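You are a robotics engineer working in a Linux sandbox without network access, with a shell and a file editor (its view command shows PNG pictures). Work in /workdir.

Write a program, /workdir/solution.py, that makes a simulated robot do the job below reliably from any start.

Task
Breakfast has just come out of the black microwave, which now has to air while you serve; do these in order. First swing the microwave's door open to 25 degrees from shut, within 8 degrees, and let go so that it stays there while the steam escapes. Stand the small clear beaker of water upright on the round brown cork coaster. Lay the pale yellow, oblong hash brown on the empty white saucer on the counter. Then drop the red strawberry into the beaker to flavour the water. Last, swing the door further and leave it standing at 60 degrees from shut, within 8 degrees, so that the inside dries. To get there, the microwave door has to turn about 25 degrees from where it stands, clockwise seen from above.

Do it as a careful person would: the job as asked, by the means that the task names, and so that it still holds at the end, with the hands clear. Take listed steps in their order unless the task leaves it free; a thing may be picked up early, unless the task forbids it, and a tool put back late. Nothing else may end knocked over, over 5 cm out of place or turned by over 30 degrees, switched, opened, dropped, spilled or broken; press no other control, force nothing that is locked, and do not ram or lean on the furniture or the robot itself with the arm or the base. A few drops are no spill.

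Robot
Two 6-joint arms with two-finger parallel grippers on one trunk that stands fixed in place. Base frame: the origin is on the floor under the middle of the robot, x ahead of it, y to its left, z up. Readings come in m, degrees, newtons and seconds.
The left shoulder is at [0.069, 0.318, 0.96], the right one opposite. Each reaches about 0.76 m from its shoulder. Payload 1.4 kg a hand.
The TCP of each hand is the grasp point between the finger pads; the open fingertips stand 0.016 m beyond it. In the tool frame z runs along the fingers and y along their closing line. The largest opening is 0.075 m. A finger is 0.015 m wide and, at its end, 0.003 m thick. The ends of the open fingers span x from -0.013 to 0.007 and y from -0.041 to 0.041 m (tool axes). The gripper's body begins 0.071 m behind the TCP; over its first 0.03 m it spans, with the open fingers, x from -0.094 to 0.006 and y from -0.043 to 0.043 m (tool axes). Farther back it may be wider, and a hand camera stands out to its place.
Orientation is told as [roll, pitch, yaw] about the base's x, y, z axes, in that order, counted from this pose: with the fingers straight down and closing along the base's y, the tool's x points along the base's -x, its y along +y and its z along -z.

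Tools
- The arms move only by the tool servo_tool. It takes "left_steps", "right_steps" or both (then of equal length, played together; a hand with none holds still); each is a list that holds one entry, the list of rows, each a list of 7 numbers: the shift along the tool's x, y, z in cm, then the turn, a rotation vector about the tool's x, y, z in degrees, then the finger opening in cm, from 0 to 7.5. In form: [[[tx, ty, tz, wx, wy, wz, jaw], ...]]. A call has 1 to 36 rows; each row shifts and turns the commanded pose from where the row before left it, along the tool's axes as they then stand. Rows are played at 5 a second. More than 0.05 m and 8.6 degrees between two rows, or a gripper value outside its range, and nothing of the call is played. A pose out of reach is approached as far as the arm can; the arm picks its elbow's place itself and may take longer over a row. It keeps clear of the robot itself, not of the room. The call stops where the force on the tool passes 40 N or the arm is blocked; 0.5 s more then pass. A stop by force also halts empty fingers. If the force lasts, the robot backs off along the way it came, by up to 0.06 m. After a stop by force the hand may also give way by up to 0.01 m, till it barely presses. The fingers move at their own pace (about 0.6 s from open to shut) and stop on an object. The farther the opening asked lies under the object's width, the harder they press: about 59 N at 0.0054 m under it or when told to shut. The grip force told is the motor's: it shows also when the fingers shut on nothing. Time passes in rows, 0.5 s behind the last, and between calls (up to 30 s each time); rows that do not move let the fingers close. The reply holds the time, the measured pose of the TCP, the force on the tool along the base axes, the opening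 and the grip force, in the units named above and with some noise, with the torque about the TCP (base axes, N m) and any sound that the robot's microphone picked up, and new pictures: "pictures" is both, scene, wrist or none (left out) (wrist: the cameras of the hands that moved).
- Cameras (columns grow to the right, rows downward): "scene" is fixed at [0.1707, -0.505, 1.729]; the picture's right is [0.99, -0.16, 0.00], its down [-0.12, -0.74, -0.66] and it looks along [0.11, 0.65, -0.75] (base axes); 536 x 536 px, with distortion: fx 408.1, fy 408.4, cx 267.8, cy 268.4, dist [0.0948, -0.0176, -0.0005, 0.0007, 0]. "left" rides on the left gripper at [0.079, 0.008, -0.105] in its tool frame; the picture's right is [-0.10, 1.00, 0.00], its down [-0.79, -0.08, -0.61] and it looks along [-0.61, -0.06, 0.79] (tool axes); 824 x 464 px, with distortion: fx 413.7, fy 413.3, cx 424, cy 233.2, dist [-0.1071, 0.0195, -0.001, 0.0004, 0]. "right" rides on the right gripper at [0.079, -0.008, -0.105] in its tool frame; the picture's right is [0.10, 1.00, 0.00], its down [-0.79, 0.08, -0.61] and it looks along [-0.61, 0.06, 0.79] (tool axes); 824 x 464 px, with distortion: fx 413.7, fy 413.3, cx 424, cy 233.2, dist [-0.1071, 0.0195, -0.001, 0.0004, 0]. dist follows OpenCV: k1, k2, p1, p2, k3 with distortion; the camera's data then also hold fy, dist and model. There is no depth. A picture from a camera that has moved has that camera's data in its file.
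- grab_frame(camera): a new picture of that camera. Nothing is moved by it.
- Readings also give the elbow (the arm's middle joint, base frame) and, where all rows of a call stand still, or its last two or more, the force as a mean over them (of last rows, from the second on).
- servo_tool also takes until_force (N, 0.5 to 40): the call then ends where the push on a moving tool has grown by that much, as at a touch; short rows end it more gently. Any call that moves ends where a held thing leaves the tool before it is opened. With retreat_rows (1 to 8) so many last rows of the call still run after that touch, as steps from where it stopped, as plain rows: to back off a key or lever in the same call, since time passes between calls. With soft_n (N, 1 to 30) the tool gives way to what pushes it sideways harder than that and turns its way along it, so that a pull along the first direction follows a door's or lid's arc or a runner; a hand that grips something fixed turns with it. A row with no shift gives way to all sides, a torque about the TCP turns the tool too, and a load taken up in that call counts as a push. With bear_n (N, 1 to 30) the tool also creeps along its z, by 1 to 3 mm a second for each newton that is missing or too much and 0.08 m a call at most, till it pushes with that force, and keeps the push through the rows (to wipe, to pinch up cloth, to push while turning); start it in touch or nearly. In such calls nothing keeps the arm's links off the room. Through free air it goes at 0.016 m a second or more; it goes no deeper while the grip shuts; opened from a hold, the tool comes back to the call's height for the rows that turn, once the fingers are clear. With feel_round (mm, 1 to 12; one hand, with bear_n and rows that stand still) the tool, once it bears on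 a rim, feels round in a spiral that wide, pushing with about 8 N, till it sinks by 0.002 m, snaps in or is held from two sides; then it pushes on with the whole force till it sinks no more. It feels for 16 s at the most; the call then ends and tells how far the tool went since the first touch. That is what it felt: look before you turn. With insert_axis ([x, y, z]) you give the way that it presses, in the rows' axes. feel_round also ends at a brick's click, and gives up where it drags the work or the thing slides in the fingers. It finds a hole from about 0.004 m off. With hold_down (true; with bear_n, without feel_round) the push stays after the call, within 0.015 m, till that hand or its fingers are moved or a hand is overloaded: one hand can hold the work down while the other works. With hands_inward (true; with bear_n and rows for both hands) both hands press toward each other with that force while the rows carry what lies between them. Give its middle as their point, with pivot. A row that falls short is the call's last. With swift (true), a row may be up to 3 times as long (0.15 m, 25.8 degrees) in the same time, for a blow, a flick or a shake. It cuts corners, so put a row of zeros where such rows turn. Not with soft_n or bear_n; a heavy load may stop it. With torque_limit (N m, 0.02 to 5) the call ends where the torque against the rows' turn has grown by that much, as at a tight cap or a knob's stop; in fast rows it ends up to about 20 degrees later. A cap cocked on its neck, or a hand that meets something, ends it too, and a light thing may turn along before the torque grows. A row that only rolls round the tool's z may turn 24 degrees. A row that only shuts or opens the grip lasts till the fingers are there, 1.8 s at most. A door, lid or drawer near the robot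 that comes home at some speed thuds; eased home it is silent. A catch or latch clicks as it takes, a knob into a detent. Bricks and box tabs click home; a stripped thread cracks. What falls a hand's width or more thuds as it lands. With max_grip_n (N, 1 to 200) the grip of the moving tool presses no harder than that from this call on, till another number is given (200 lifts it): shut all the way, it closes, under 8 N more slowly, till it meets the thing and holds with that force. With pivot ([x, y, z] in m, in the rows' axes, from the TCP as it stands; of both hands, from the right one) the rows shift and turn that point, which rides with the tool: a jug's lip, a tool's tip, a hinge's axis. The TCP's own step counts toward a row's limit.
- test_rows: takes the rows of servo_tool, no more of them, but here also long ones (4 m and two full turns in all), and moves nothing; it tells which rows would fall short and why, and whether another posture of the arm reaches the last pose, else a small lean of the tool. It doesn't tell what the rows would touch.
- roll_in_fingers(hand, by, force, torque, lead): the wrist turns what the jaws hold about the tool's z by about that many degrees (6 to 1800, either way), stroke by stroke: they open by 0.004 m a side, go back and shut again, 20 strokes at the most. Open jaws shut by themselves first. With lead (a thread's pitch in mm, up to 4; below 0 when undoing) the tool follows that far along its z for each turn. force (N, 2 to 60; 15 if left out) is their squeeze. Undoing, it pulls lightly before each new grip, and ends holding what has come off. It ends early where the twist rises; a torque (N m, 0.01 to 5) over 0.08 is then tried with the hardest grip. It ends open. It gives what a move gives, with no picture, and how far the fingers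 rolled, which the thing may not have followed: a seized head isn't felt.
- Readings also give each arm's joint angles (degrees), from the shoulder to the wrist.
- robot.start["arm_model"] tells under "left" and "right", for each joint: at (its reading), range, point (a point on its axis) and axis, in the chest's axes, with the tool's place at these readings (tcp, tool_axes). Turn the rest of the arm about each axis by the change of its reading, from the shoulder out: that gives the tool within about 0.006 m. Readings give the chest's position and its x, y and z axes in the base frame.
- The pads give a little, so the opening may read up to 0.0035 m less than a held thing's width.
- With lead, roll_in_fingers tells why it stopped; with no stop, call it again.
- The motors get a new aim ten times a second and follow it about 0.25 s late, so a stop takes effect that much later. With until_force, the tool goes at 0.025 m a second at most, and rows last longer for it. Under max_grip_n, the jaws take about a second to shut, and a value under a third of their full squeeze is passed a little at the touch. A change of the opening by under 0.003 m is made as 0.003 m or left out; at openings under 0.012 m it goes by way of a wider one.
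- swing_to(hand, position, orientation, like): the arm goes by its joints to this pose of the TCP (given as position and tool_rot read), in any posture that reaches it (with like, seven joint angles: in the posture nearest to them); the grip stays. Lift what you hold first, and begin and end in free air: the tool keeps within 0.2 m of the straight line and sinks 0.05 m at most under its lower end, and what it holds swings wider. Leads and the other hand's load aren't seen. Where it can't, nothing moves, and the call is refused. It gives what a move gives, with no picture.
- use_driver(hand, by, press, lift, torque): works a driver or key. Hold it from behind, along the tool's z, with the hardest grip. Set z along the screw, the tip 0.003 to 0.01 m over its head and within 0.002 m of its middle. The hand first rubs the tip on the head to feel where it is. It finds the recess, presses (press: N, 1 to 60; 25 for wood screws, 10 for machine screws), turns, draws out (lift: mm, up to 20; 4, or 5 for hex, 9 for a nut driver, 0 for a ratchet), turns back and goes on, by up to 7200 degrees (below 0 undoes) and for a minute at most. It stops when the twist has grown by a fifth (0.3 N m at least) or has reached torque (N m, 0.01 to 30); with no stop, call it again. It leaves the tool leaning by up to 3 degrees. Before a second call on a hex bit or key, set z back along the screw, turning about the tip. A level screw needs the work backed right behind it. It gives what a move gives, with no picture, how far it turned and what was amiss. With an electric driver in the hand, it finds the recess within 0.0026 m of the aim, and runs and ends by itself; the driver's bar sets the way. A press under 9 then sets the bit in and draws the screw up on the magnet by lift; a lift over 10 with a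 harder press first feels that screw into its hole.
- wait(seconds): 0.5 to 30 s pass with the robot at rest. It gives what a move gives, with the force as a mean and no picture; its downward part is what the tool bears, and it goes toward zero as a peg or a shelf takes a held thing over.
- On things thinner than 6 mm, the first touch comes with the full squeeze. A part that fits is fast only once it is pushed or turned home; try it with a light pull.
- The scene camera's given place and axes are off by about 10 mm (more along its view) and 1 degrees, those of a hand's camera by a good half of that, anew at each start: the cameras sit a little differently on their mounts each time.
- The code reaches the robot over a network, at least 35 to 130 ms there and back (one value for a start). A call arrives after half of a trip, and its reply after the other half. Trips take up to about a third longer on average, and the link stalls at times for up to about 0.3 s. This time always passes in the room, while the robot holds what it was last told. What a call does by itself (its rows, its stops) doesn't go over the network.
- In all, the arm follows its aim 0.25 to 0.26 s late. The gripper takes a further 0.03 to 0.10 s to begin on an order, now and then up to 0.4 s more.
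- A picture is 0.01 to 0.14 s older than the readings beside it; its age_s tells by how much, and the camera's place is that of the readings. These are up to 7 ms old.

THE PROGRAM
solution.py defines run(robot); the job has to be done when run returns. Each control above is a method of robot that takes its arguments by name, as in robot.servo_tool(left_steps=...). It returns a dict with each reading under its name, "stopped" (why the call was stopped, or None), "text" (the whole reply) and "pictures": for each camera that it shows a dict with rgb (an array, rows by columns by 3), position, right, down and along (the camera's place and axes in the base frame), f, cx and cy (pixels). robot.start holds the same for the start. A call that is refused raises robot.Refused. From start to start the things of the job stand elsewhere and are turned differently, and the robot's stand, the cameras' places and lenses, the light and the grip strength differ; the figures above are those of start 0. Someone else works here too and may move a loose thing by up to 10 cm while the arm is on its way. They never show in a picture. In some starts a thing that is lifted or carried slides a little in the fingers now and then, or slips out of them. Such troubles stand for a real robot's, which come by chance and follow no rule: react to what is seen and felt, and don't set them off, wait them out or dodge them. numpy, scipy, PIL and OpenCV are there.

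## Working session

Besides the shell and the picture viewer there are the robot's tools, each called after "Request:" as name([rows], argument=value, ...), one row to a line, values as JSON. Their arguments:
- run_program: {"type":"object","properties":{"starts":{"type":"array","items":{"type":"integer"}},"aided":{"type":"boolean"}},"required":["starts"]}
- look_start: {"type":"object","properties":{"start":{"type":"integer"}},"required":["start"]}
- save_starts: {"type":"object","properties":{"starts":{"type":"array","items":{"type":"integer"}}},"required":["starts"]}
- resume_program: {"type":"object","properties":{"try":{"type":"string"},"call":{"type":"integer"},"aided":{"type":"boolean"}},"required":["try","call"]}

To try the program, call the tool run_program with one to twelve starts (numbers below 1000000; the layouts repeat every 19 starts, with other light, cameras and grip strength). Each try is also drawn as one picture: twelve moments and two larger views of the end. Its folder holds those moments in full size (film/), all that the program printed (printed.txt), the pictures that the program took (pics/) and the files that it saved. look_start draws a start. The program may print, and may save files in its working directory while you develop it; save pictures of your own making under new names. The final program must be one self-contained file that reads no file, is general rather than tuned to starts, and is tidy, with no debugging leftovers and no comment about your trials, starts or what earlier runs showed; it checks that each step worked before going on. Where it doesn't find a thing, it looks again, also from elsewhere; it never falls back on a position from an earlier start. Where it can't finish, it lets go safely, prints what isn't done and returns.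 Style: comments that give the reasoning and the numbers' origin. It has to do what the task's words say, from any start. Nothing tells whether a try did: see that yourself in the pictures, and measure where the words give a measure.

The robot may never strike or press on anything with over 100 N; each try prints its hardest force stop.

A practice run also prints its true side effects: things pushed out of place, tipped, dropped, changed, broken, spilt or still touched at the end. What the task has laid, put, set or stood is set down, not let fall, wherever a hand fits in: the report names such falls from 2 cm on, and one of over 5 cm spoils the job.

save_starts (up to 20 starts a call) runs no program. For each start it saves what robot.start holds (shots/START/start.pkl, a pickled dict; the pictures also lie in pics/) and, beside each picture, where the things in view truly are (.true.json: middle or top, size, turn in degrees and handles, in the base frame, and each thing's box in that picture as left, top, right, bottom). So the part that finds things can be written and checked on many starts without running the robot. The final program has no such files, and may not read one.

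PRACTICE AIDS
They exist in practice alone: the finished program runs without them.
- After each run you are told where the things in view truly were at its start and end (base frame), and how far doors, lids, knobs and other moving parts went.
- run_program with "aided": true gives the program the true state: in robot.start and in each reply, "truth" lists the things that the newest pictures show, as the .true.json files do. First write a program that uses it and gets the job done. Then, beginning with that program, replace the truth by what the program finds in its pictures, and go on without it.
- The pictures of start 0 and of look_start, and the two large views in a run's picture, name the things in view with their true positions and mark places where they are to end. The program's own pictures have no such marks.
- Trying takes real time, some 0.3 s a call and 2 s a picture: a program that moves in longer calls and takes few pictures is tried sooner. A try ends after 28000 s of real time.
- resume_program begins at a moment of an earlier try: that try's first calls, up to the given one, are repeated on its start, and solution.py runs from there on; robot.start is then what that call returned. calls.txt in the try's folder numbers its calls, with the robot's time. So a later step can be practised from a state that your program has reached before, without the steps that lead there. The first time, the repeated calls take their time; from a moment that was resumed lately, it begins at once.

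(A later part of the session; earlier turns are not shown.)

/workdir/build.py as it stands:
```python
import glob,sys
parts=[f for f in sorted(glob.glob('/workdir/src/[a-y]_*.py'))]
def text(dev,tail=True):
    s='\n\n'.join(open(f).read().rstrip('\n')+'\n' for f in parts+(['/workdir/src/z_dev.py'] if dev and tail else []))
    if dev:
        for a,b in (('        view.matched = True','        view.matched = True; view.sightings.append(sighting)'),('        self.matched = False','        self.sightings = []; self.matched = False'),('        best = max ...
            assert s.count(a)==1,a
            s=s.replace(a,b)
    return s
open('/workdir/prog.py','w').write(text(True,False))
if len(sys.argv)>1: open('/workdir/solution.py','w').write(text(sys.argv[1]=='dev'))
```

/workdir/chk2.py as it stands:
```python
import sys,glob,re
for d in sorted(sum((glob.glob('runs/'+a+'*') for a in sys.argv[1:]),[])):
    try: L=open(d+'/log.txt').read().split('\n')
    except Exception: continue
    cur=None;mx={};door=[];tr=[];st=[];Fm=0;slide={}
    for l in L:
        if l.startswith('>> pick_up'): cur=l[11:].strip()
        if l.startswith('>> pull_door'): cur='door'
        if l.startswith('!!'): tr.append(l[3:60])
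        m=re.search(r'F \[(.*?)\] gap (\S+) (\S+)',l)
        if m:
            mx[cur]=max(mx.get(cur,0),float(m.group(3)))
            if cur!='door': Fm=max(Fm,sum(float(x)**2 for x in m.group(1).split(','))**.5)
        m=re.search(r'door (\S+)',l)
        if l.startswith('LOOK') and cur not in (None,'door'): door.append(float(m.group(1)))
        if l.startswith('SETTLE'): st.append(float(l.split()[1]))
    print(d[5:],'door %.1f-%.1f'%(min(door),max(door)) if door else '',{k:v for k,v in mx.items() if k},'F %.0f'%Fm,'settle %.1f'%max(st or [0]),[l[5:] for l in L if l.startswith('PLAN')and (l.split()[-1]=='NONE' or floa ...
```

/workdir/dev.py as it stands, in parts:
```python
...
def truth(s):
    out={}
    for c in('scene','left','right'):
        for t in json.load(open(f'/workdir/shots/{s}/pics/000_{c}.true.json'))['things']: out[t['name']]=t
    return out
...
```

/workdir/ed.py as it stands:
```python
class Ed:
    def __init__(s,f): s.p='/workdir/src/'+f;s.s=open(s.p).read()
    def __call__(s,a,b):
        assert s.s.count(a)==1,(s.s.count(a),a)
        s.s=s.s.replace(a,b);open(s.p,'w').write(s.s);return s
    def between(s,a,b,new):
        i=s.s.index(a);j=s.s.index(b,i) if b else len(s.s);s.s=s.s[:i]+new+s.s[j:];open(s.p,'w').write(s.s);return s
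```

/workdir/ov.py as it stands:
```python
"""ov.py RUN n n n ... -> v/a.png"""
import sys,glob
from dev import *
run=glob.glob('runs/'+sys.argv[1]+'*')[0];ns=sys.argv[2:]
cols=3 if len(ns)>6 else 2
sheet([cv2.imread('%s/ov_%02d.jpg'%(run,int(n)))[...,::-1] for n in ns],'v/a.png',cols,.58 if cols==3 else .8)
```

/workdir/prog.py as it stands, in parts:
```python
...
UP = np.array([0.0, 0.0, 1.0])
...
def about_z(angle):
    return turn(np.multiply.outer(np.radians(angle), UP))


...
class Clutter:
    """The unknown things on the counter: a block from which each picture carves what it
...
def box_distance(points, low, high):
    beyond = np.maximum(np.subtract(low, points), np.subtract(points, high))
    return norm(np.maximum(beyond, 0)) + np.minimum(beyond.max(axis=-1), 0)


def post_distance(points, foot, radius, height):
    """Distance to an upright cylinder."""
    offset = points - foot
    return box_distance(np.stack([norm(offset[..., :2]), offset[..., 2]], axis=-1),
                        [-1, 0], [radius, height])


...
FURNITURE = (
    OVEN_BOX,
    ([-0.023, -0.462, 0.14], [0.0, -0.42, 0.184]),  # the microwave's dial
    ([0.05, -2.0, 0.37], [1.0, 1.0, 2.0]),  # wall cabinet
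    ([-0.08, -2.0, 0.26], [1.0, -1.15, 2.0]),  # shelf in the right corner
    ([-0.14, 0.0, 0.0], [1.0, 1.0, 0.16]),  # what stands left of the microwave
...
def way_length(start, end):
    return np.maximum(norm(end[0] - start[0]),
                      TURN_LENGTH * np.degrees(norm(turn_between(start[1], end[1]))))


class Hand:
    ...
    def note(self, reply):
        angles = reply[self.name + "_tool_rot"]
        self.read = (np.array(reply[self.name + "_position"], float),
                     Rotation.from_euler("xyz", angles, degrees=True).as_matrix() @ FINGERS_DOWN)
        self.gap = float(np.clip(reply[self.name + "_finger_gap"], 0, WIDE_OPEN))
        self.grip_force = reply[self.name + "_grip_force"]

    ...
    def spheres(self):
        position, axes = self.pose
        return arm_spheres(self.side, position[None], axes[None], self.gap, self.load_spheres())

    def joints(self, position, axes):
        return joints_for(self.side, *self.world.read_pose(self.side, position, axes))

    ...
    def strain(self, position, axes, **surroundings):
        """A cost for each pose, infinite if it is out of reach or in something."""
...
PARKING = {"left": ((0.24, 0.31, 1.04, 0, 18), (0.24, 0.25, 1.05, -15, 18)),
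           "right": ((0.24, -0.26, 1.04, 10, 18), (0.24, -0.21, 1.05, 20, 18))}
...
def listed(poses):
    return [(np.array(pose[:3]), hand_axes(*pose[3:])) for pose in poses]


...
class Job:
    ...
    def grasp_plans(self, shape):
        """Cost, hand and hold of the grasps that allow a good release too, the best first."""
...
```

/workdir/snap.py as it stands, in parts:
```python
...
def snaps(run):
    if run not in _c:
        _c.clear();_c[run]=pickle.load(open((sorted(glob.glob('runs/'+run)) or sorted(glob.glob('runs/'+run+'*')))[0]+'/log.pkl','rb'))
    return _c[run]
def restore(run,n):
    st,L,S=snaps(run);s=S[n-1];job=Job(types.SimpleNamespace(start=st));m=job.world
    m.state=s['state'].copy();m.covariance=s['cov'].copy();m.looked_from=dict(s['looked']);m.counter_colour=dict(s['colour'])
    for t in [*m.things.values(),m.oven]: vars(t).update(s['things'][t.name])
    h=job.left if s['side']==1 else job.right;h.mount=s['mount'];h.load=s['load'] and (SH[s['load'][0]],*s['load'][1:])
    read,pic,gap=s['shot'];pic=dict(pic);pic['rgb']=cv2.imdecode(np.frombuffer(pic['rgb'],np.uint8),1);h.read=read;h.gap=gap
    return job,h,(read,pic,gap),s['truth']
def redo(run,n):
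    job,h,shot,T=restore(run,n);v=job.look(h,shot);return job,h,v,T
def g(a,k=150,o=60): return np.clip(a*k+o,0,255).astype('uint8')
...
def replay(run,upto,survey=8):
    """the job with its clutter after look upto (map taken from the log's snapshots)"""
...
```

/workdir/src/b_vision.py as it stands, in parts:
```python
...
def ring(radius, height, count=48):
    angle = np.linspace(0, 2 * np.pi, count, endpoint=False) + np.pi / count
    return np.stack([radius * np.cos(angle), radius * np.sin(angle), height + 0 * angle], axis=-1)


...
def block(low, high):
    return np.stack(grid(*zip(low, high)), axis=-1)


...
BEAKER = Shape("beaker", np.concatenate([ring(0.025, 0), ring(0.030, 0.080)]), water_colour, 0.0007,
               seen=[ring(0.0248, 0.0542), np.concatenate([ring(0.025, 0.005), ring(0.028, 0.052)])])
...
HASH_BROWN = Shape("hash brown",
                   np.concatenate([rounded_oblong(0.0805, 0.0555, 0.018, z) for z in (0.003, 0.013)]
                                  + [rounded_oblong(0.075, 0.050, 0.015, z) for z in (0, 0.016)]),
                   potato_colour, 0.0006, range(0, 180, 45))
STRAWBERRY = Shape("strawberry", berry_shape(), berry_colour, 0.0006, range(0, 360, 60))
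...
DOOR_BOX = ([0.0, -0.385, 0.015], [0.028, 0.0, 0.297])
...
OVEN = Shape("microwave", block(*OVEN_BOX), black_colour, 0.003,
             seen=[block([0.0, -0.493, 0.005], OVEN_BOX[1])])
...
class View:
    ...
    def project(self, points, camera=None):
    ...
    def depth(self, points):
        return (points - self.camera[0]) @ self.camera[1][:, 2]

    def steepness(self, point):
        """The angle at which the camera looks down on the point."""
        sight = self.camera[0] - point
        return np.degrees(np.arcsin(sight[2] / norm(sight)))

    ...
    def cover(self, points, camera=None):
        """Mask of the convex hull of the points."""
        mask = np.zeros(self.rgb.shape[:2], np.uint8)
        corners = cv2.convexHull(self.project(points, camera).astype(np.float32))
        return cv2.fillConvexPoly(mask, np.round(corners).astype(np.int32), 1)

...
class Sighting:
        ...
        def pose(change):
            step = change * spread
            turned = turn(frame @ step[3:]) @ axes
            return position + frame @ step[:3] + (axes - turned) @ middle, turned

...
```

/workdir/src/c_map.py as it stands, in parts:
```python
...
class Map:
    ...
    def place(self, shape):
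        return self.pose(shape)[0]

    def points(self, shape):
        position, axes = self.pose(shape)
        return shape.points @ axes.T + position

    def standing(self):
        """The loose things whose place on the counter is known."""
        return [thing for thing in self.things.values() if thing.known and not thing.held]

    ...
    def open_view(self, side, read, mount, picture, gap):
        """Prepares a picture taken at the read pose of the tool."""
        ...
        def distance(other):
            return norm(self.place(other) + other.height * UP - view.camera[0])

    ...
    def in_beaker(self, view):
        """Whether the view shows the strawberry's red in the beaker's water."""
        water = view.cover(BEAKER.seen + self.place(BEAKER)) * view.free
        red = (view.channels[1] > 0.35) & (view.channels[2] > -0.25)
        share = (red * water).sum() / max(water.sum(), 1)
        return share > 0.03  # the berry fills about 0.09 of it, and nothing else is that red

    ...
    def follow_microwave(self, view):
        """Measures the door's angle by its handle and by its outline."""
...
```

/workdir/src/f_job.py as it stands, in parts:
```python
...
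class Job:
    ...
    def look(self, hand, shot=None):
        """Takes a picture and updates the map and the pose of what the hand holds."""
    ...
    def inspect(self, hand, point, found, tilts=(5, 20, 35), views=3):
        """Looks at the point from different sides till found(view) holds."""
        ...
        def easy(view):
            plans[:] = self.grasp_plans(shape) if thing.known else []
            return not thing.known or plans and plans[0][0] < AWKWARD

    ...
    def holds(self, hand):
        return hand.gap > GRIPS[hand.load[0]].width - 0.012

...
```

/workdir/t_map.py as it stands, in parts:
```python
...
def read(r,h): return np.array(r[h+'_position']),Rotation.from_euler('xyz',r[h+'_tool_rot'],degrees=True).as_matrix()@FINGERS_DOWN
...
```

```bash
cd /workdir && python chk2.py 024 | cut -c1-420; awk '/pick_up straw/{p=1} p' runs/024_start3811/log.txt | grep -v '^ #' | cut -c1-230 | sed -n 1,48p
```

```text
024_start3808 door 24.0-24.2 {'door': 38.0, 'beaker': 13.9, 'hash brown': 5.4, 'strawberry': 2.1} F 16 settle 8.3 [] [] END 741s
024_start3810 door 24.2-24.9 {'door': 33.7, 'beaker': 16.0, 'hash brown': 2.4, 'strawberry': 4.6} F 11 settle 8.7 ['hash brown 10.6 left [180.     0.    46.     6.     0.01]', 'hash brown 10.3 left [180.     0.    46.     6.     0.01]', 'hash brown 10.2 left [180.     0.    46.     6.     0.01]', 'hash brown 10.4 left [180.     0.    46.     6.     0.01]'] [] END 752s
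024_start3811 door 23.9-24.7 {'door': 32.7, 'beaker': 16.1, 'hash brown': 6.1, 'strawberry': 5.4} F 14 settle 7.8 [] [] END 2144s
024_start3813 door 24.2-24.7 {'door': 33.8, 'beaker': 15.8, 'hash brown': 6.1, 'strawberry': 2.6} F 12 settle 11.5 ['hash brown 5.0 left [ 0.  0. 15. -6.  0.]'] [] END 626s
024_start3816 door 22.1-22.2 {'door': 35.5, 'beaker': 17.1, 'hash brown': 3.1, 'strawberry': 2.5} F 9 settle 10.9 ['hash brown 7.5 left [ 0.  0. 30. -6.  0.]', 'hash brown 6.1 left [ 0.  0. 30. -6.  0.]'] [] END 743s
024_start3817 door 24.7-25.2 {'door': 33.4, 'beaker': 16.9, 'hash brown': 2.6, 'strawberry': 5.6} F 11 settle 9.5 [] [] END 645s
024_start3818 door 25.3-26.0 {'door': 36.0, 'beaker': 12.4, 'hash brown': 5.3, 'strawberry': 1.7} F 11 settle 14.1 ['hash brown 4.8 left [180.   0. -10.   0.   0.]', 'hash brown 5.5 left [ 0.    0.   25.    0.   -0.01]'] ['pick_up something holds the left hand back'] END 856s
>> pick_up strawberry
PLAN strawberry 1.4 left [180 -12  30   0   0]
LOOK 23 l lev 0.8508 door 24.6 stra v1.0 s1.00 f0.9 x2|  
SETTLE 3.1 0.9 
LOOK 24 l lev 0.8508 door 24.7 stra v1.0 s1.00 f0.9 x9|  
SETTLE 2.3 0.3 
LOOK 25 l lev 0.8508 door 24.6 stra v1.0 s1.00 f0.9 x0|  
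SETTLE 2.3 1.0 
>> set_down 
SETTLE 3.9 3.9 load
LOOK 26 l lev 0.8508 door 24.6   HELD strawberry [ 7.2 -0.3 17.7] rot [ -16.    1. -170.] v0.5 s0.83 true []
SETTLE 3.8 0.1 load
LOOK 27 l lev 0.8509 door 24.6 beak v0.8 s0.94 f0.8 x3|  HELD strawberry [10.6  0.1 15.5] rot [ -32.   -1. -160.] v0.6 s1.00 true []
>> let_go 
SETTLE 2.9 0.9 load
JAW 0.041 left true [0.3841 0.113  0.9581] h-1 t62 lean2 z-level 0.1072
>> confirm 
LOOK 28 l lev 0.8509 door 24.6  LOST ['strawberry'] 
RED 0.009
>> inspect 
LOOK 29 l lev 0.8508 door 24.6 coas v0.7 s1.00 f0.9 x1| sauc v0.2 s1.00 f1.0 x1| hash v0.2 s1.00 f1.0 x2| LOST ['strawberry'] 
RED 0.010
LOOK 30 l lev 0.8508 door 24.6 coas v0.8 s1.00 f0.9 x1| LOST ['strawberry'] 
RED 0.012
LOOK 31 l lev 0.8505 door 24.1 coas v0.8 s1.00 f0.9 x1| sauc v0.3 s0.95 f0.6 x2| hash v1.0 s0.88 f0.9 x17| door v0.6 s0.89 f0.6 x6| LOST ['strawberry'] 
RED 0.011
>> inspect 
LOOK 32 l lev 0.8504 door 24.1 coas v0.8 s1.00 f0.9 x0| sauc v0.3 s1.00 f0.6 x3| hash v1.0 s0.88 f0.9 x3| door v0.5 s0.88 f0.6 x1| LOST ['strawberry'] 
LOOK 33 l lev 0.8504 door 24.1 coas v0.8 s1.00 f0.9 x1| sauc v0.2 s1.00 f0.9 x0| hash v0.2 s0.93 f0.9 x10| LOST ['strawberry'] 
LOOK 34 l lev 0.8504 door 24.1 coas v0.7 s1.00 f0.9 x0| sauc v0.4 s1.00 f0.8 x0| hash v0.4 s0.91 f0.9 x8| beak v1.0 s0.97 f0.5 x4| LOST ['strawberry'] 
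LOOK 35 l lev 0.8504 door 24.1 sauc v0.7 s0.85 f0.6 x0| hash v1.0 s1.00 f1.0 x2| LOST ['strawberry'] 
LOOK 36 l lev 0.8503 door 24.3 coas v0.7 s1.00 f0.9 x1| sauc v1.0 s0.88 f0.7 x2| hash v1.0 s1.00 f1.0 x1| beak v1.0 s0.81 f0.6 x1| door v0.6 s0.72 f0.7 x2| LOST ['strawberry'] 
LOOK 37 l lev 0.8503 door 24.3 coas v0.7 s1.00 f0.9 x0| sauc v0.9 s0.88 f0.8 x0| hash v1.0 s0.97 f1.0 x0| door v0.3 s0.82 f0.8 x0| LOST ['strawberry'] 
LOOK 38 l lev 0.8503 door 24.3 coas v0.7 s1.00 f0.9 x0| sauc v0.6 s1.00 f0.9 x2| hash v0.7 s1.00 f1.0 x0| beak v1.0 s0.85 f0.7 x0| LOST ['strawberry'] 
LOOK 39 l lev 0.8504 door 24.3 coas v0.7 s1.00 f0.9 x1| beak v1.0 s0.97 f0.8 x7| LOST ['strawberry'] 
LOOK 40 l lev 0.8504 door 24.3 sauc v0.5 s0.74 f0.5 x1| hash v0.5 s1.00 f1.0 x0| LOST ['strawberry'] 
LOOK 41 l lev 0.8505 door 24.2 sauc v0.6 s0.76 f0.7 x5| hash v0.8 s0.98 f1.0 x2| door v0.8 s0.57 f0.7 x0| LOST ['strawberry'] 
LOOK 42 l lev 0.8505 door 24.3 coas v0.7 s1.00 f0.9 x0| sauc v1.0 s0.83 f0.7 x1| hash v1.0 s1.00 f1.0 x2| beak v1.0 s0.84 f0.6 x3| door v0.4 s0.96 f0.9 x0| LOST ['strawberry'] 
LOOK 43 l lev 0.8506 door 24.3 coas v0.7 s1.00 f0.9 x1| sauc v0.7 s0.93 f1.0 x1| hash v0.7 s0.98 f1.0 x0| beak v1.0 s0.63 f0.7 x7| LOST ['strawberry'] 
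LOOK 44 l lev 0.8507 door 24.2 coas v0.5 s0.97 f0.9 x0| beak v1.0 s0.86 f0.8 x21| LOST ['strawberry'] 
LOOK 45 r lev 0.8506 door 24.2 coas v0.7 s0.98 f0.9 x1| hash v0.7 s0.84 f1.0 x2| LOST ['strawberry'] 
LOOK 46 r lev 0.8504 door 24.3 coas v0.7 s1.00 f0.9 x0| sauc v0.7 s0.80 f0.5 x1| hash v1.0 s0.81 f1.0 x6| door v0.5 s0.63 f0.8 x1| LOST ['strawberry'] 
LOOK 47 r lev 0.8504 door 24.3 coas v0.8 s0.98 f0.9 x0| LOST ['strawberry'] 
LOOK 48 r lev 0.8501 door 24.2 coas v0.5 s1.00 f0.9 x1| hash v1.0 s0.78 f0.9 x1| door v0.3 s0.95 f0.7 x2| LOST ['strawberry'] 
LOOK 49 r lev 0.8502 door 24.2 coas v0.8 s0.98 f0.9 x1| sauc v0.7 s0.95 f0.1 x6| hash v1.0 s0.78 f1.0 x4| beak v1.0 s0.84 f0.6 x24| door v0.5 s0.62 f0.7 x0| LOST ['strawberry'] 
LOOK 50 r lev 0.8505 door 24.2 coas v0.7 s1.00 f0.9 x2| sauc v0.2 s0.94 f0.5 x2| beak v1.0 s0.83 f0.7 x9| LOST ['strawberry'] 
>> inspect 
LOOK 51 l lev 0.8504 door 24.2 coas v0.8 s0.98 f0.9 x4| LOST ['strawberry'] 
```

```bash
cd /workdir && grep -h RED runs/02[1-4]_*/log.txt | awk '{printf "%s ",$2}'; cat > tmp_a.py <<'EOF'
from snap import *
rows=[]
for run,ns in (('024_start3811',(28,29,30,31,34,36)),('024_start3808',None),('024_start3817',None)):
    if ns is None:
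        L=open('runs/'+run+'/log.txt').read().split('\n');i=[k for k,l in enumerate(L) if l.startswith('RED')][0];ns=(int(L[i-1].split()[1]),)
    for n in ns:
        job,h,v,T=redo(run,n);w=job.world;P=v.project(w.points(BEAKER));c=P.mean(0).astype(int);r=int(np.ptp(P,axis=0).max()*.6)
        cut=lambda im:cv2.resize(cv2.getRectSubPix(np.ascontiguousarray(im),(2*r,2*r),(float(c[0]),float(c[1]))),(200,200))
        rgb=np.array(v.picture['rgb']);cv2.polylines(rgb,[cv2.convexHull(v.project(BEAKER.seen+w.place(BEAKER)).astype(np.int32))],True,(0,255,255),1)
        rows.append(np.vstack([cut(rgb),cut(np.dstack([g(v.channels[1],300,60)]*3)),cut(np.dstack([g(v.channels[2],300,128)]*3))]))
cv2.imwrite('v/a.png',np.hstack(rows)[...,::-1])
EOF
python tmp_a.py
```

```text
0.265 0.222 0.047 0.212 0.125 0.141 0.272 0.135 0.139 0.286 0.130 0.191 0.239 0.349 0.009 0.010 0.012 0.011 0.219 0.169 0.188 0.116 
```

View /workdir/v/a.png

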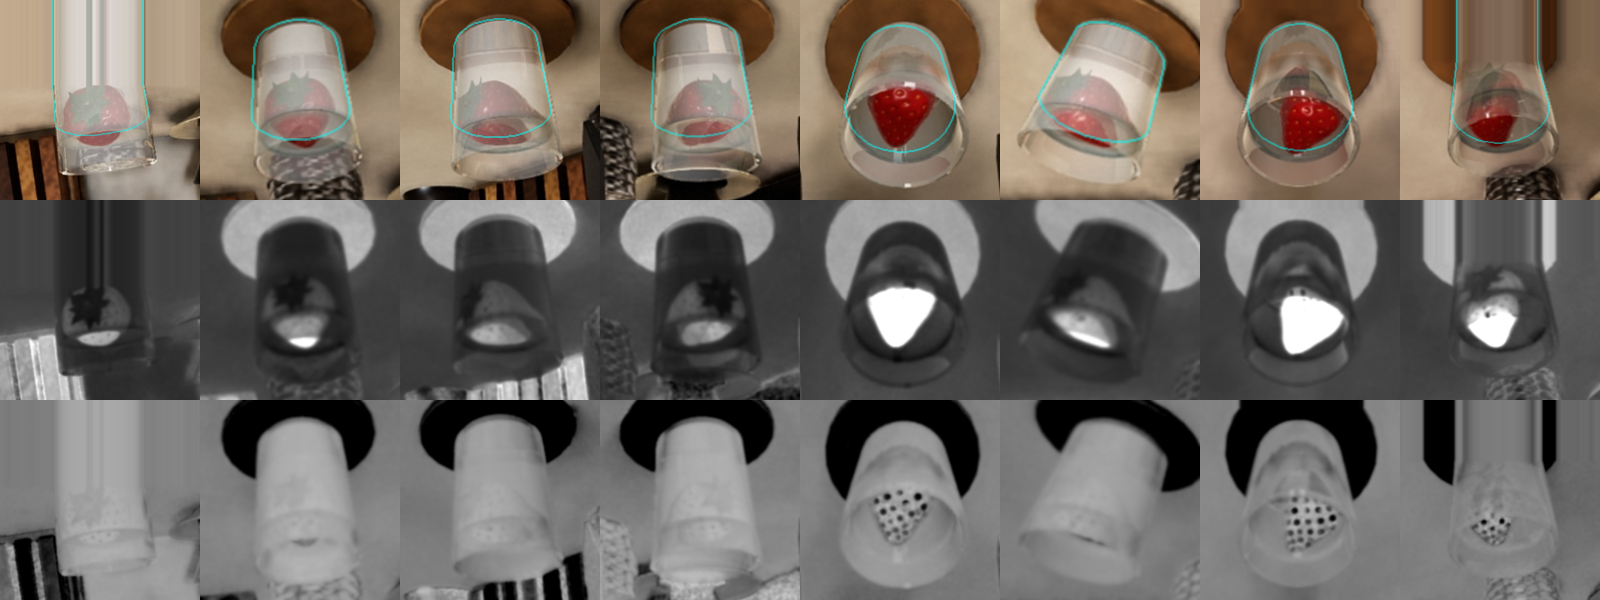

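```bash
cd /workdir && cat > tmp_a.py <<'EOF'
from snap import *
out=[]
for d in sorted(glob.glob('runs/02[1-4]_*/log.pkl')):
    run=d.split('/')[1];S=snaps(run)[2]
    L=open('runs/'+run+'/log.txt').read().split('\n');i=[k for k,l in enumerate(L) if l.startswith('RED')][0];first=int(L[i-1].split()[1])
    for n in range(9,min(len(S),55)+1):
        job,h,shot,T=restore(run,n);w=job.world
        if h.load or not w.things[BEAKER].known: continue
        v=w.open_view(h.side,shot[0],h.mount,shot[1],shot[2]);p=w.place(BEAKER)
        if v.depth(p+.05*UP)<.05: continue
        disc=v.cover(BEAKER.parts[0]+p+.005*UP);
        if (disc*v.free).sum()<150: continue
        water=v.cover(BEAKER.seen+p)*v.free;red=(v.channels[1]>.35)&(v.channels[2]>-.25)
        out.append((n>=first,v.steepness(p+.054*UP),(red*water).sum()/max(water.sum(),1),(red*disc*v.free).sum()/(disc*v.free).sum(),run,n))
for pos in (True,False):
    o=sorted([x for x in out if x[0]==pos],key=lambda x:x[1]);print(pos,len(o))
    print(' '.join('%.0f:%.2f/%.2f'%x[1:4] for x in o) if pos else [('%.0f:%.2f/%.2f'%x[1:4],x[4],x[5]) for x in o if max(x[2:4])>.005])
EOF
python tmp_a.py
```

```text
True 43
14:0.01/0.17 24:0.01/0.06 24:0.01/0.05 24:0.02/0.07 28:0.13/0.35 29:0.06/0.26 29:0.05/0.26 30:0.10/0.32 31:0.03/0.10 31:0.08/0.36 31:0.01/0.07 31:0.01/0.07 31:0.14/0.32 32:0.07/0.24 33:0.00/0.00 35:0.09/0.26 35:0.29/0.39 36:0.09/0.25 37:0.09/0.25 37:0.11/0.28 38:0.14/0.38 39:0.14/0.30 39:0.27/0.44 40:0.11/0.28 41:0.18/0.33 42:0.05/0.08 42:0.13/0.29 42:0.19/0.38 43:0.11/0.25 45:0.16/0.35 47:0.14/0.28 47:0.17/0.34 48:0.23/0.34 51:0.17/0.34 51:0.22/0.41 53:0.21/0.38 54:0.24/0.43 58:0.24/0.39 58:0.27/0.44 59:0.13/0.20 61:0.11/0.17 69:0.17/0.23 69:0.35/0.47
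False 149
[('9:0.01/0.00', '024_start3816', 10), ('25:0.00/0.05', '023_start1907', 13), ('25:0.00/0.01', '021_start1', 13), ('28:0.01/0.00', '022_start1905', 17), ('33:0.00/0.04', '023_start1907', 12), ('33:0.00/0.02', '021_start1', 12)]
```

```bash
cd /workdir && cat > tmp_a.py <<'EOF'
from ed import Ed
e=Ed('c_map.py')
e('''        self.fresh = False  # whether the newest picture showed it
''','''        self.fresh = False  # whether the newest picture showed it
        self.handled = False  # whether a hand has had it
''')
e('''        """Whether the view shows the strawberry's red in the beaker's water."""
''','''        """Whether the view shows the strawberry's red in the beaker's water.

        It shows from above only, for the beaker's wall washes the red out.
        """
''')
e('''        return share > 0.03  # the berry fills about 0.09 of it, and nothing else is that red
''','''        return share > 0.03  # the berry makes 0.1 to 0.3 of it, things behind the beaker 0.01
''')
e('''        self.follow_microwave(view)
        view.scores''','''        berry = self.things[STRAWBERRY]
        if berry.handled and not berry.known and not berry.held:
            berry.held = self.things[BEAKER].known and self.in_beaker(view)
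        self.follow_microwave(view)
        view.scores''')
e('''        self.lift = 0.0  # of its foot above the counter
''','''        self.lift = 0.0  # of its foot above the counter

    @property
    def located(self):
        return self.known or self.held
''')
e('if berry.handled and not berry.known and not berry.held:','if berry.handled and not berry.located:')
e=Ed('f_job.py')
e('''        cost = hand.strain(position, axes) + 3 * way_length(hand.pose, (position, axes))
''','''        cost = hand.strain(position, axes) + 3 * way_length(hand.pose, (position, axes))
        cost += 0.04 * abs(tilt - tilts[0])  # the first tilt shows most, which outweighs the way
''')
e('tilts=(5, 20, 35), views=3','tilts=(0, 15, 30), views=3')
e('place, easy, tilts=(0, 15, 30))','place, easy)')
e('tilts=(45, 60, 75)','tilts=(60, 45, 75)')
e('''        if thing.known or thing.held:
            return
        for hand''','''        if thing.located:
            return
        for hand''')
e('last, lambda view: thing.known):','last, lambda: thing.located):')
e('''                    if thing.known:
                        return''','''                    if thing.located:
                        return''')
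e('''"""Looks at the point from different sides till found(view) holds."""''','''"""Looks at the point from different sides till found() holds."""''')
e('''            if found(self.look(hand)):
''','''            self.look(hand)
            if found():
''')
e('lambda view: oven.fresh','lambda: oven.fresh')
e('def easy(view):','def easy():')
e('''        thing.held = True
        return hand''','''        thing.held = thing.handled = True
        return hand''')
e.between('''        world = self.world
        place = world.place(thing.shape)
        if thing.shape is STRAWBERRY:  # it lies''','''    def at_goal''','''        place = self.world.place(thing.shape)
        if thing.shape is STRAWBERRY:  # it lies in the beaker, or else has to be found anew
            thing.known = False

        def found():
            return thing.fresh or thing.held

        self.look(hand)
        if not found() and not self.inspect(hand, place, found):
            thing.known = False

''')
EOF
python tmp_a.py && python build.py dev && grep -B12 -A12 '!! pick_up' runs/024_start3818/log.txt | cut -c1-200
```

```text
 #69 t135.0 l n1 jaw6.8 [0.4806 0.2239 0.9079] err [0.9 0.7 2.8] 0.4 F [-0.3, 1.0, -0.3] gap 0.0676 0.1   
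LOOK 17 l lev 0.8479 door 25.4 coas v0.3 s1.00 f0.8 x0| hash v1.0 s0.70 f1.0 x2|  
 #70 t137.3 l n5 jaw6.8 [0.4798 0.2289 0.8871] err [-0.6  0.3 -0.1] 0.6 F [-3.5, 0.2, -0.1] gap 0.0676 0.0 {'until_force': 22.0}  
SETTLE 0.7 0.7 
 #71 t138.1 l n1 jaw6.8 [0.4797 0.2289 0.8871] err [-0.7  0.3 -0.1] 0.6 F [-4.2, 0.8, -0.1] gap 0.0676 0.1   
LOOK 18 l lev 0.8478 door 25.3 coas v0.3 s1.00 f0.8 x2| hash v1.0 s0.64 f1.0 x4|  
 #72 t140.2 l n5 jaw6.8 [0.4849 0.2297 0.8818] err [ 3.9 -3.3 13.1] 1.7 F [1.0, -2.8, 6.0] gap 0.0673 0.1 {'until_force': 22.0}  
 #73 t141.4 l n3 jaw6.8 [0.4793 0.2296 0.8874] err [-1.1  1.   0.2] 0.2 F [-0.1, 0.0, -1.2] gap 0.0676 0.2   
SETTLE 14.1 1.5 
 #74 t142.4 l n2 jaw6.8 [0.4794 0.2298 0.8873] err [-1.   1.2  0.1] 0.2 F [-3.9, 1.6, -1.2] gap 0.0676 0.1   
 #75 t144.0 l n5 jaw6.8 [0.4781 0.2271 0.904 ] err [-1.3  0.3 -0.4] 0.5 F [0.5, 0.2, -0.1] gap 0.0676 0.0   
 #76 t145.0 l n2 jaw7.5 [0.4792 0.2266 0.9034] err [-0.2 -0.2 -1. ] 0.2 F [4.5, -0.9, 0.4] gap 0.0745 0.0   
!! pick_up something holds the left hand back
>> pick_up hash brown
PLAN hash brown 5.5 left [ 0.    0.   25.    0.   -0.01]
 #77 t176.4 l n4 jaw7.5 [0.4842 0.2349 0.9077] err [-0.9 -0.3  0.5] 0.2 F [-10.7, 3.1, -2.0] gap 0.0745 0.1   
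 #78 t177.7 l n2 jaw6.8 [0.4845 0.2357 0.9078] err [-0.6  0.5  0.6] 0.3 F [-4.8, 0.3, -1.5] gap 0.0676 0.0 {'max_grip_n': 200}  
 #79 t178.4 l n1 jaw6.8 [0.4845 0.2358 0.9078] err [-0.6  0.6  0.6] 0.3 F [-4.0, 0.3, -0.8] gap 0.0676 0.1   
LOOK 19 l lev 0.8476 door 25.4 coas v0.4 s1.00 f0.8 x2| hash v1.0 s0.73 f0.9 x1|  
 #80 t180.5 l n5 jaw6.8 [0.4823 0.2352 0.8876] err [ 0.1  0.1 -1.9] 0.5 F [4.9, -0.8, 0.9] gap 0.0676 0.0 {'until_force': 22.0}  
 #81 t181.3 l n1 jaw6.8 [0.4813 0.2352 0.8868] err [-0.9  0.1 -2.7] 0.5 F [2.8, 0.7, -0.4] gap 0.0676 0.1   
 #82 t182.1 l n1 jaw6.8 [0.4818 0.2357 0.8886] err [-0.4  0.6 -0.9] 0.3 F [-4.5, 0.8, -1.8] gap 0.0676 0.0   
SETTLE 1.9 1.2 
 #83 t182.9 l n1 jaw6.8 [0.4821 0.2356 0.8888] err [-0.1  0.5 -0.7] 0.2 F [-0.4, 0.8, -2.2] gap 0.0676 0.0   
LOOK 20 l lev 0.8476 door 25.4 hash v1.0 s0.81 f1.0 x3|  
```

```bash
cd /workdir && python ov.py 024_start3818 16 17 18 20
```

```text
(no output)
```

View /workdir/v/a.png

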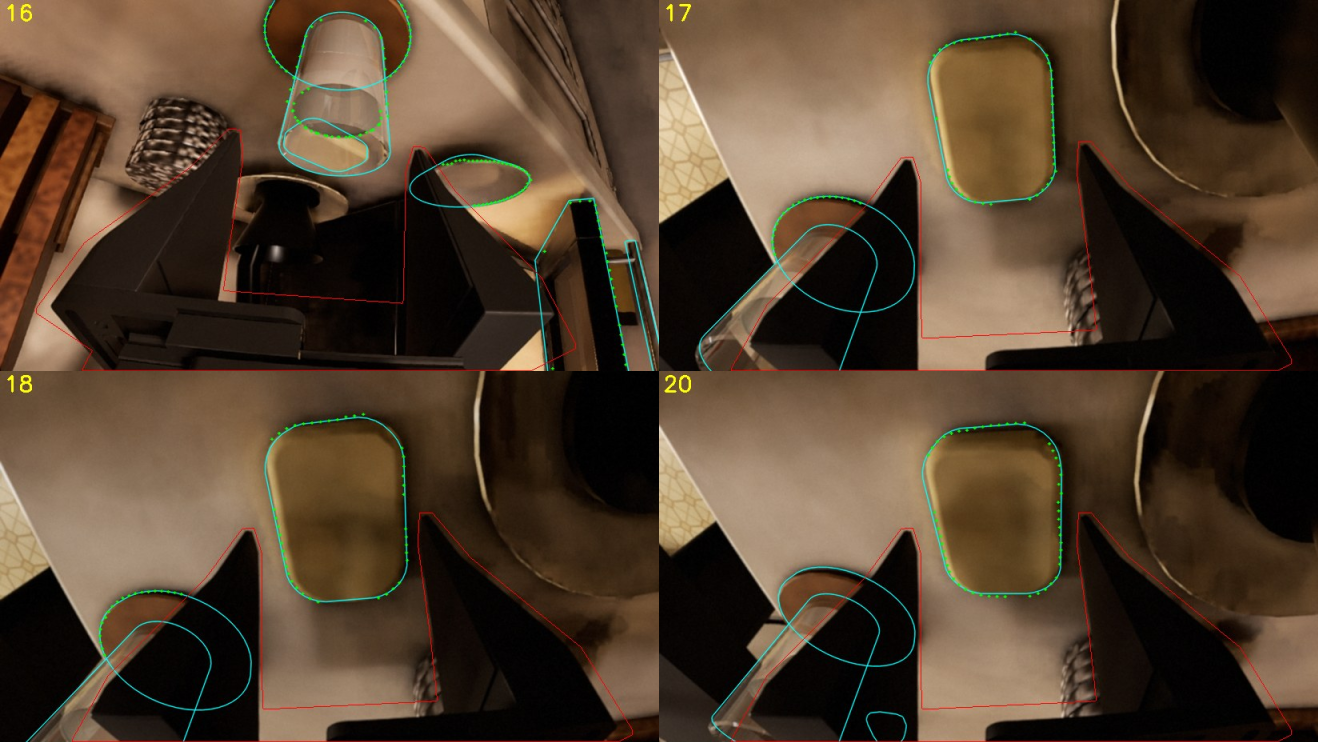

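```bash
cd /workdir && cat > tmp_a.py <<'EOF'
from snap import *
job,h,v,T=replay('024_start3818',18);w=job.world
st,L,S=snaps('024_start3818')
for call in (71,72):
    h.note(L[call-1][1]);p,A=h.pose;print('pose',p.round(4),'heading',np.degrees(np.arctan2(-A[0,1],A[1,1])).round(),'joints',h.joints(p[None],A[None]).round())
    C,R=h.spheres();C=C[0];loc=(C-p)@A
    def rep(n,d):
        i=d.argmin();print('  %-8s %.4f'%(n,d[i]),'sphere',i,loc[i].round(3),R[i],'at',C[i].round(3))
    rep('stack',post_distance(C,np.array([.557,.116,.85]),.048,.066)-R)
    rep('dsaucer',post_distance(C,np.array([.617,.27,.85]),.085,.026)-R)
    rep('dripper',post_distance(C,np.array([.622,.268,.85]),.06,.125)-R)
    rep('clutter',job.room.clutter.distance(C)-R)
    rep('beaker',post_distance(C,w.place(BEAKER),.03,.08)-R)
    hinge,ax=w.pose(OVEN);local=(C-hinge)@ax
    for k,b in enumerate(FURNITURE[:3]): rep('furn%d'%k,box_distance(local,*b)-R)
    rep('door',box_distance(local@about_z(-w.door_angle),*DOOR_BOX)-R)
cl=job.room.clutter;H=np.cumprod(cl.solid,axis=2).sum(2)
ix=lambda x:int((x-.33)/.005);iy=lambda y:int((y+.4)/.005)
print(H[ix(.49):ix(.62):2,iy(.05):iy(.19):2]*5)
EOF
python tmp_a.py
```

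```text
pose [0.4808 0.2273 0.8858] heading -90.0 joints [[ 19.  44.  68.  72. 101. -68.]]
  stack    -0.0017 sphere 15 [-0.065  0.045 -0.053] 0.0115 at [0.527 0.154 0.926]
  dsaucer  0.0193 sphere 2 [0.004 0.036 0.007] 0.0025 at [0.517 0.233 0.88 ]
  dripper  0.0334 sphere 18 [ 0.002  0.055 -0.062] 0.006 at [0.536 0.218 0.947]
  clutter  0.0380 sphere 0 [0.006 0.035 0.014] 0.0015 at [0.516 0.236 0.872]
  beaker   0.0218 sphere 35 [-0.066 -0.045 -0.053] 0.0115 at [0.436 0.153 0.926]
  furn0    0.0542 sphere 50 [ 0.091 -0.    -0.118] 0.029 at [0.481 0.295 1.018]
  furn1    0.0852 sphere 50 [ 0.091 -0.    -0.118] 0.029 at [0.481 0.295 1.018]
  furn2    0.0727 sphere 52 [-0.032  0.004 -0.239] 0.04 at [0.486 0.152 1.115]
  door     0.2281 sphere 50 [ 0.091 -0.    -0.118] 0.029 at [0.481 0.295 1.018]
pose [0.4859 0.2282 0.8807] heading -90.0 joints [[ 19.  43.  70.  69. 100. -68.]]
  stack    -0.0045 sphere 15 [-0.066  0.045 -0.053] 0.0115 at [0.531 0.155 0.923]
  dsaucer  0.0139 sphere 2 [0.005 0.036 0.007] 0.0025 at [0.522 0.234 0.875]
  dripper  0.0298 sphere 18 [ 0.002  0.055 -0.062] 0.006 at [0.539 0.22  0.944]
  clutter  0.0314 sphere 0 [0.005 0.035 0.015] 0.0015 at [0.521 0.236 0.868]
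  beaker   0.0260 sphere 35 [-0.066 -0.045 -0.053] 0.0115 at [0.44  0.154 0.921]
  furn0    0.0518 sphere 50 [ 0.091 -0.    -0.118] 0.029 at [0.482 0.298 1.012]
  furn1    0.0828 sphere 50 [ 0.091 -0.    -0.118] 0.029 at [0.482 0.298 1.012]
  furn2    0.0773 sphere 52 [-0.032  0.004 -0.239] 0.04 at [0.484 0.156 1.111]
  door     0.2265 sphere 50 [ 0.091 -0.    -0.118] 0.029 at [0.482 0.298 1.012]
[[ 0  0  0  0  0  0  0  0  0  0  0  0  0  0]
 [ 0  0  0  0  0  0  0  0  0  0  0  0  0  0]
 [ 0  0  0  0  0  0  0  0  0  0  0  0  0  0]
 [ 0  0  0  0  0  0  0 15 15  0  0  0  0  0]
 [ 0  0  0  0 15 15 30 15 15  0  0  0  0  0]
 [ 0  0  0  0 15 30 30 30  5  5  0  0  0  0]
 [ 0  0  0  0  0 30 30 30  5  5  0  0  0  0]
 [ 0  0  0  0  0  0  0  0  5  5  0  0  0  0]
 [ 0  0  0  0  0  0  0  0  0  0  0  0  0  0]
 [ 0  0  0  0  0  0  0  0  0  0  0  0  0  0]
 [ 0  0  0  0  0  0  0  0  0  0  0  0  0  0]
 [ 0  0  0  0  0  0  0  0  0  0  0  0  0  0]
 [ 0  0  0  0  0  0  0  0  0  0  0  0  0  0]]
```

```bash
cd /workdir && cat > tmp_a.py <<'EOF'
from snap import *
run=sys.argv[1];S=snaps(run)[2];T=[];sx=np.array([float(sys.argv[2]),float(sys.argv[3]),.85])
for n in range(1,19):
    job,h,v,_=redo(run,n);w=job.world
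    if h.load: continue
    P=np.concatenate([ring(.048,0),ring(.048,.066)])+sx
    if v.depth(P).min()<.03: continue
    Q=v.project(P);c=Q.mean(0);r=int(np.ptp(Q,axis=0).max()*.8)
    if not(0<c[0]<824 and 0<c[1]<464): continue
    light,red,blue=v.channels;shade=np.clip(light,-.9,.15)
    bare=(light>-1.1)&(abs(red+.13*shade)<.09)&(abs(blue-.17*shade)<.09)
    patch=np.ones((2*round(.55/max(v.camera[0][2]-w.level,.1))+1,)*2);bare=cv2.erode(bare.astype(np.uint8),patch)*v.free
    cut=lambda im:cv2.resize(cv2.getRectSubPix(np.ascontiguousarray(im),(2*r,2*r),(float(c[0]),float(c[1]))),(150,150))
    rgb=np.array(v.picture['rgb']);b=np.dstack([(bare*255).astype('uint8')]*3);cv2.polylines(b,[cv2.convexHull(Q.astype(np.int32))],True,(255,0,0),1)
    a=cut(rgb);cv2.putText(a,str(n),(3,15),0,.5,(255,255,0),1)
    T.append(np.vstack([a,cut(b),cut(np.dstack([g(light,100,200)]*3))]))
cv2.imwrite('v/a.png',np.hstack(T[:11])[...,::-1]);print(len(T))
EOF
python tmp_a.py 024_start3818 .557 .116
```

```text
14
```

View /workdir/v/a.png

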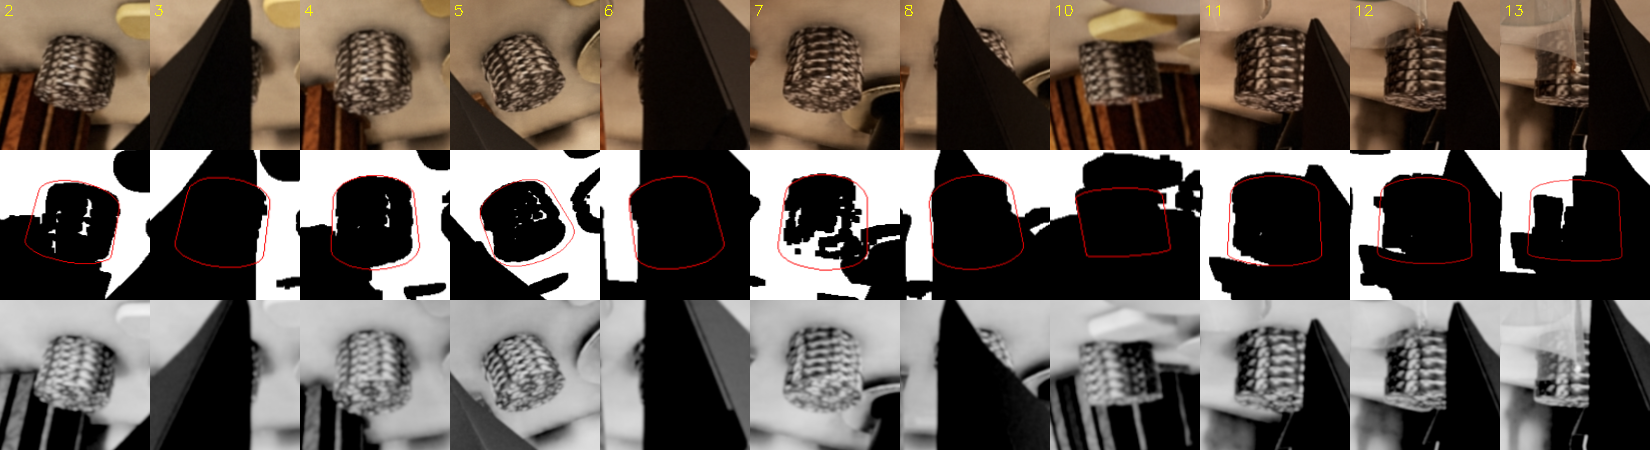

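```bash
cd /workdir && cat > t_st.py <<'EOF'
from snap import *
def layout(run):
    n=int(run.split('start')[1])%19;T=truth(n);dy=T['microwave door']['pivot'][1]-.818
    fx=T['funnel']['centre'][0] if 'funnel' in T else None
    sx=T['stone coaster']['centre'][0] if 'stone coaster' in T else (fx-.044 if fx else .588)
    sy=T['stone coaster']['centre'][1] if 'stone coaster' in T else (T['funnel']['centre'][1]+.339 if fx else .066+dy)
    return np.array([sx,sy,.85])
RUNS=[d.split('/')[1] for d in sorted(glob.glob('runs/02[1-9]_*/log.pkl'))]
EOF
cat > tmp_a.py <<'EOF'
from t_st import *
for run in RUNS:
    sx=layout(run);A=[];B=[];D=[]
    for n in (2,4,5,7,8,11,12):
        job,h,shot,T=restore(run,n);w=job.world;v=w.open_view(h.side,shot[0],h.mount,shot[1],shot[2])
        if h.load: continue
        light,red,blue=v.channels;shade=np.clip(light,-.9,.15)
        bare=(light>-1.1)&(abs(red+.13*shade)<.09)&(abs(blue-.17*shade)<.09)
        k=2*round(.55/max(v.camera[0][2]-w.level,.1))+1
        bare=cv2.erode(bare.astype(np.uint8),np.ones((k,k)))*v.free>0
        e=cv2.medianBlur(np.uint8(np.clip(1000*abs(light-cv2.GaussianBlur(light,(0,0),k/2)),0,255)),3*k)
        P=np.concatenate([ring(.034,0.005),ring(.034,.06)])+sx
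        if v.depth(P).min()<.03: continue
        ins=v.cover(P)>0;far=v.cover(np.concatenate([ring(.06,0),ring(.06,.08)])+sx)==0
        top=v.cover(block([.33,sx[1]-.2,.85],[.6,sx[1]+.2,.85]))>0
        for t in w.standing(): far&=v.cover(w.points(t.shape))==0
        A+=list(e[ins&bare]);B+=list(e[far&top&bare][::20])
    print(run,'stack',len(A),np.percentile(A or [0],[1,10,50]).round(),'counter',np.percentile(B,[50,90,97,99]).round())
EOF
python tmp_a.py
```

```text
021_start1 stack 65 [25. 44. 81.] counter [ 3. 24. 51. 76.]
021_start12 stack 402 [ 6.  8. 19.] counter [ 4. 22. 50. 97.]
021_start14 stack 141 [11. 21. 46.] counter [ 4. 18. 41. 67.]
021_start15 stack 0 [0. 0. 0.] counter [ 3. 16. 42. 75.]
021_start6 stack 85 [ 80.  96. 133.] counter [ 2. 14. 35. 52.]
022_start1900 stack 248 [ 8. 16. 61.] counter [ 4. 16. 40. 68.]
022_start1902 stack 62 [ 47.  55. 128.] counter [ 5. 24. 48. 76.]
022_start1903 stack 0 [0. 0. 0.] counter [ 4. 17. 39. 64.]
022_start1904 stack 49 [161. 171. 186.] counter [ 2. 21. 45. 80.]
022_start1905 stack 179 [ 32.  76. 120.] counter [ 4. 15. 40. 73.]
022_start1909 stack 2202 [ 5.  9. 26.] counter [ 3. 16. 35. 56.]
023_start1907 stack 0 [0. 0. 0.] counter [ 2. 13. 37. 61.]
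024_start3808 stack 2544 [ 8.  9. 46.] counter [ 3. 17. 35. 55.]
024_start3810 stack 0 [0. 0. 0.] counter [ 4. 14. 32. 61.]
024_start3811 stack 79 [ 94. 102. 134.] counter [ 3. 15. 38. 63.]
024_start3813 stack 170 [24. 37. 55.] counter [ 4. 13. 29. 44.]
024_start3816 stack 320 [108. 119. 145.] counter [ 3. 22. 49. 95.]
024_start3817 stack 424 [ 3.  5. 22.] counter [ 2. 17. 45. 82.]
024_start3818 stack 1452 [  9.  36. 130.] counter [ 3. 18. 38. 62.]
```

```bash
cd /workdir && cp src/d_room.py exp/d_room_old.py && cat >> t_st.py <<'EOF'
def evaluate(run):
    L=open('runs/'+run+'/log.txt').read().split('\n');n=0
    for l in L:
        if l.startswith('LOOK'): n=int(l.split()[1])
        if l.startswith('PLAN hash'): break
    job,h,v,T=replay(run,n);sx=layout(run)
    for k in job.hands: k.read=listed(PARKING[k.name])[0];k.load=None;k.gap=.075
    P=np.concatenate([ring(.041,z,24) for z in (.03,.062)])+sx;P=P[P[:,0]<sx[0]+.01]
    d=job.room.clutter.distance(P);pl=job.grasp_plans(HASH_BROWN);pb=job.grasp_plans(STRAWBERRY)
    return '%2.0f/%3.0f h%5.1f b%4.1f'%(d.max()*1000,np.median(d)*1000,pl[0][0] if pl else 99,pb[0][0] if pb else 99)
if __name__=='__main__':
    for run in RUNS: print(run.ljust(14),evaluate(run),flush=True)
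EOF
python t_st.py > o1.txt 2>&1 &
sleep 20
cat > tmp_a.py <<'EOF'
from ed import Ed
e=Ed('d_room.py')
e('''        bare = cv2.erode(bare.astype(np.uint8), patch) * view.free
''','''        # Stone can have the counter's colour, but it is mottled: by 0.05 and more, against 0.01.
        ripple = np.clip(1000 * abs(light - cv2.GaussianBlur(light, (0, 0), len(patch) / 2)), 0, 255)
        smooth = cv2.medianBlur(ripple.astype(np.uint8), 3 * len(patch)) < 40
        bare = cv2.erode(bare.astype(np.uint8), patch) * smooth * view.free
        if world.things[BEAKER] in world.standing():  # its milky wall has that colour too
            bare *= 1 - view.cover(world.points(BEAKER))
''')
EOF
python tmp_a.py && python build.py && python t_st.py > o2.txt 2>&1; wait; paste o1.txt <(cut -c15- o2.txt)
```

```text
021_start1      2/ -1 h  4.5 b 4.1	  2/ -2 h  6.5 b 7.5
021_start12     2/ -1 h  3.1 b 0.9	  1/ -2 h  8.0 b 0.9
021_start14     4/ -1 h  5.5 b 1.6	 -1/ -2 h  7.8 b 1.6
021_start15     2/ -2 h 10.9 b 0.9	 -0/ -2 h 11.1 b 0.9
021_start6     14/  0 h  8.1 b 2.7	  2/ -2 h 10.0 b 2.8
022_start1900  28/  4 h  5.0 b 1.9	  2/ -2 h  8.7 b 1.9
022_start1902  10/  1 h  2.4 b 1.9	  0/ -2 h  4.1 b 2.7
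022_start1903   6/ -2 h 17.4 b 1.5	  1/ -2 h 17.7 b 1.5
022_start1904   6/ -2 h  5.9 b 1.7	  1/ -2 h 13.5 b 1.7
022_start1905  28/  8 h  2.6 b 7.2	  2/ -2 h  5.1 b 7.2
022_start1909  28/ 22 h  6.4 b 1.5	 23/ 20 h  8.7 b 1.5
023_start1907   2/ -2 h  3.4 b 1.2	 -2/ -2 h  3.8 b 1.2
024_start3808  57/ 32 h  2.8 b 0.7	  0/ -2 h  7.6 b 0.7
024_start3810   0/ -1 h 10.6 b 0.5	 -1/ -2 h 15.9 b 0.5
024_start3811   8/ -2 h  2.6 b 1.4	  1/ -2 h  2.8 b 1.5
024_start3813   4/ -2 h  5.0 b 1.0	 -0/ -2 h 10.7 b 1.0
024_start3816  19/  4 h  7.5 b 0.9	  2/ -2 h  7.5 b 0.9
024_start3817  10/  0 h  2.7 b 2.1	  3/ -2 h  6.4 b 2.3
024_start3818  50/ 32 h  4.8 b 0.5	  3/ -1 h  9.9 b 0.5
```

```bash
cd /workdir && cat > t_cm.py <<'EOF'
from t_st import *
import prog
def look_n(run):
    n=0
    for l in open('runs/'+run+'/log.txt'):
        if l.startswith('LOOK'): n=int(l.split()[1])
        if l.startswith('PLAN hash'): break
    return n
def pic(job,run):
    cl=job.room.clutter;cl.distance(np.zeros((1,3)));solid=ndimage.grey_opening(cl.solid,(3,3,1));H=np.cumprod(solid,axis=2).sum(2)[:76,60:146]
    im=cv2.applyColorMap(np.uint8(np.clip(H*9,0,255)),cv2.COLORMAP_TURBO);im[H==0]=255;im=cv2.resize(im,None,fx=4.5,fy=4.5,interpolation=0)
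    px=lambda p:np.int32(np.stack([(p[...,1]+.1)*900,(p[...,0]-.33)*900],-1))
    sx=layout(run);cv2.polylines(im,[px(ring(.043,0)+sx)],True,(0,0,0),1);cv2.polylines(im,[px(ring(.078,0)+sx+[.061,.154,0])],True,(0,0,0),1)
    for t in job.world.standing(): cv2.polylines(im,[cv2.convexHull(px(job.world.points(t.shape)))],True,(0,140,0),1)
    cv2.putText(im,run,(3,14),0,.45,(0,0,0),1);return im
if __name__=='__main__':
    src=open('exp/d_room_old.py').read();ns=dict(vars(prog));exec(src,ns);new=Clutter.carve;rows=[]
    for f in (ns['Clutter'].carve,new):
        Clutter.carve=f;rows.append(np.hstack([pic(replay(r,look_n(r))[0],r) for r in sys.argv[1:]]))
    cv2.imwrite('v/a.png',np.vstack(rows))
EOF
python t_cm.py 022_start1904 024_start3813 022_start1909 021_start12
```

```text
(no output)
```

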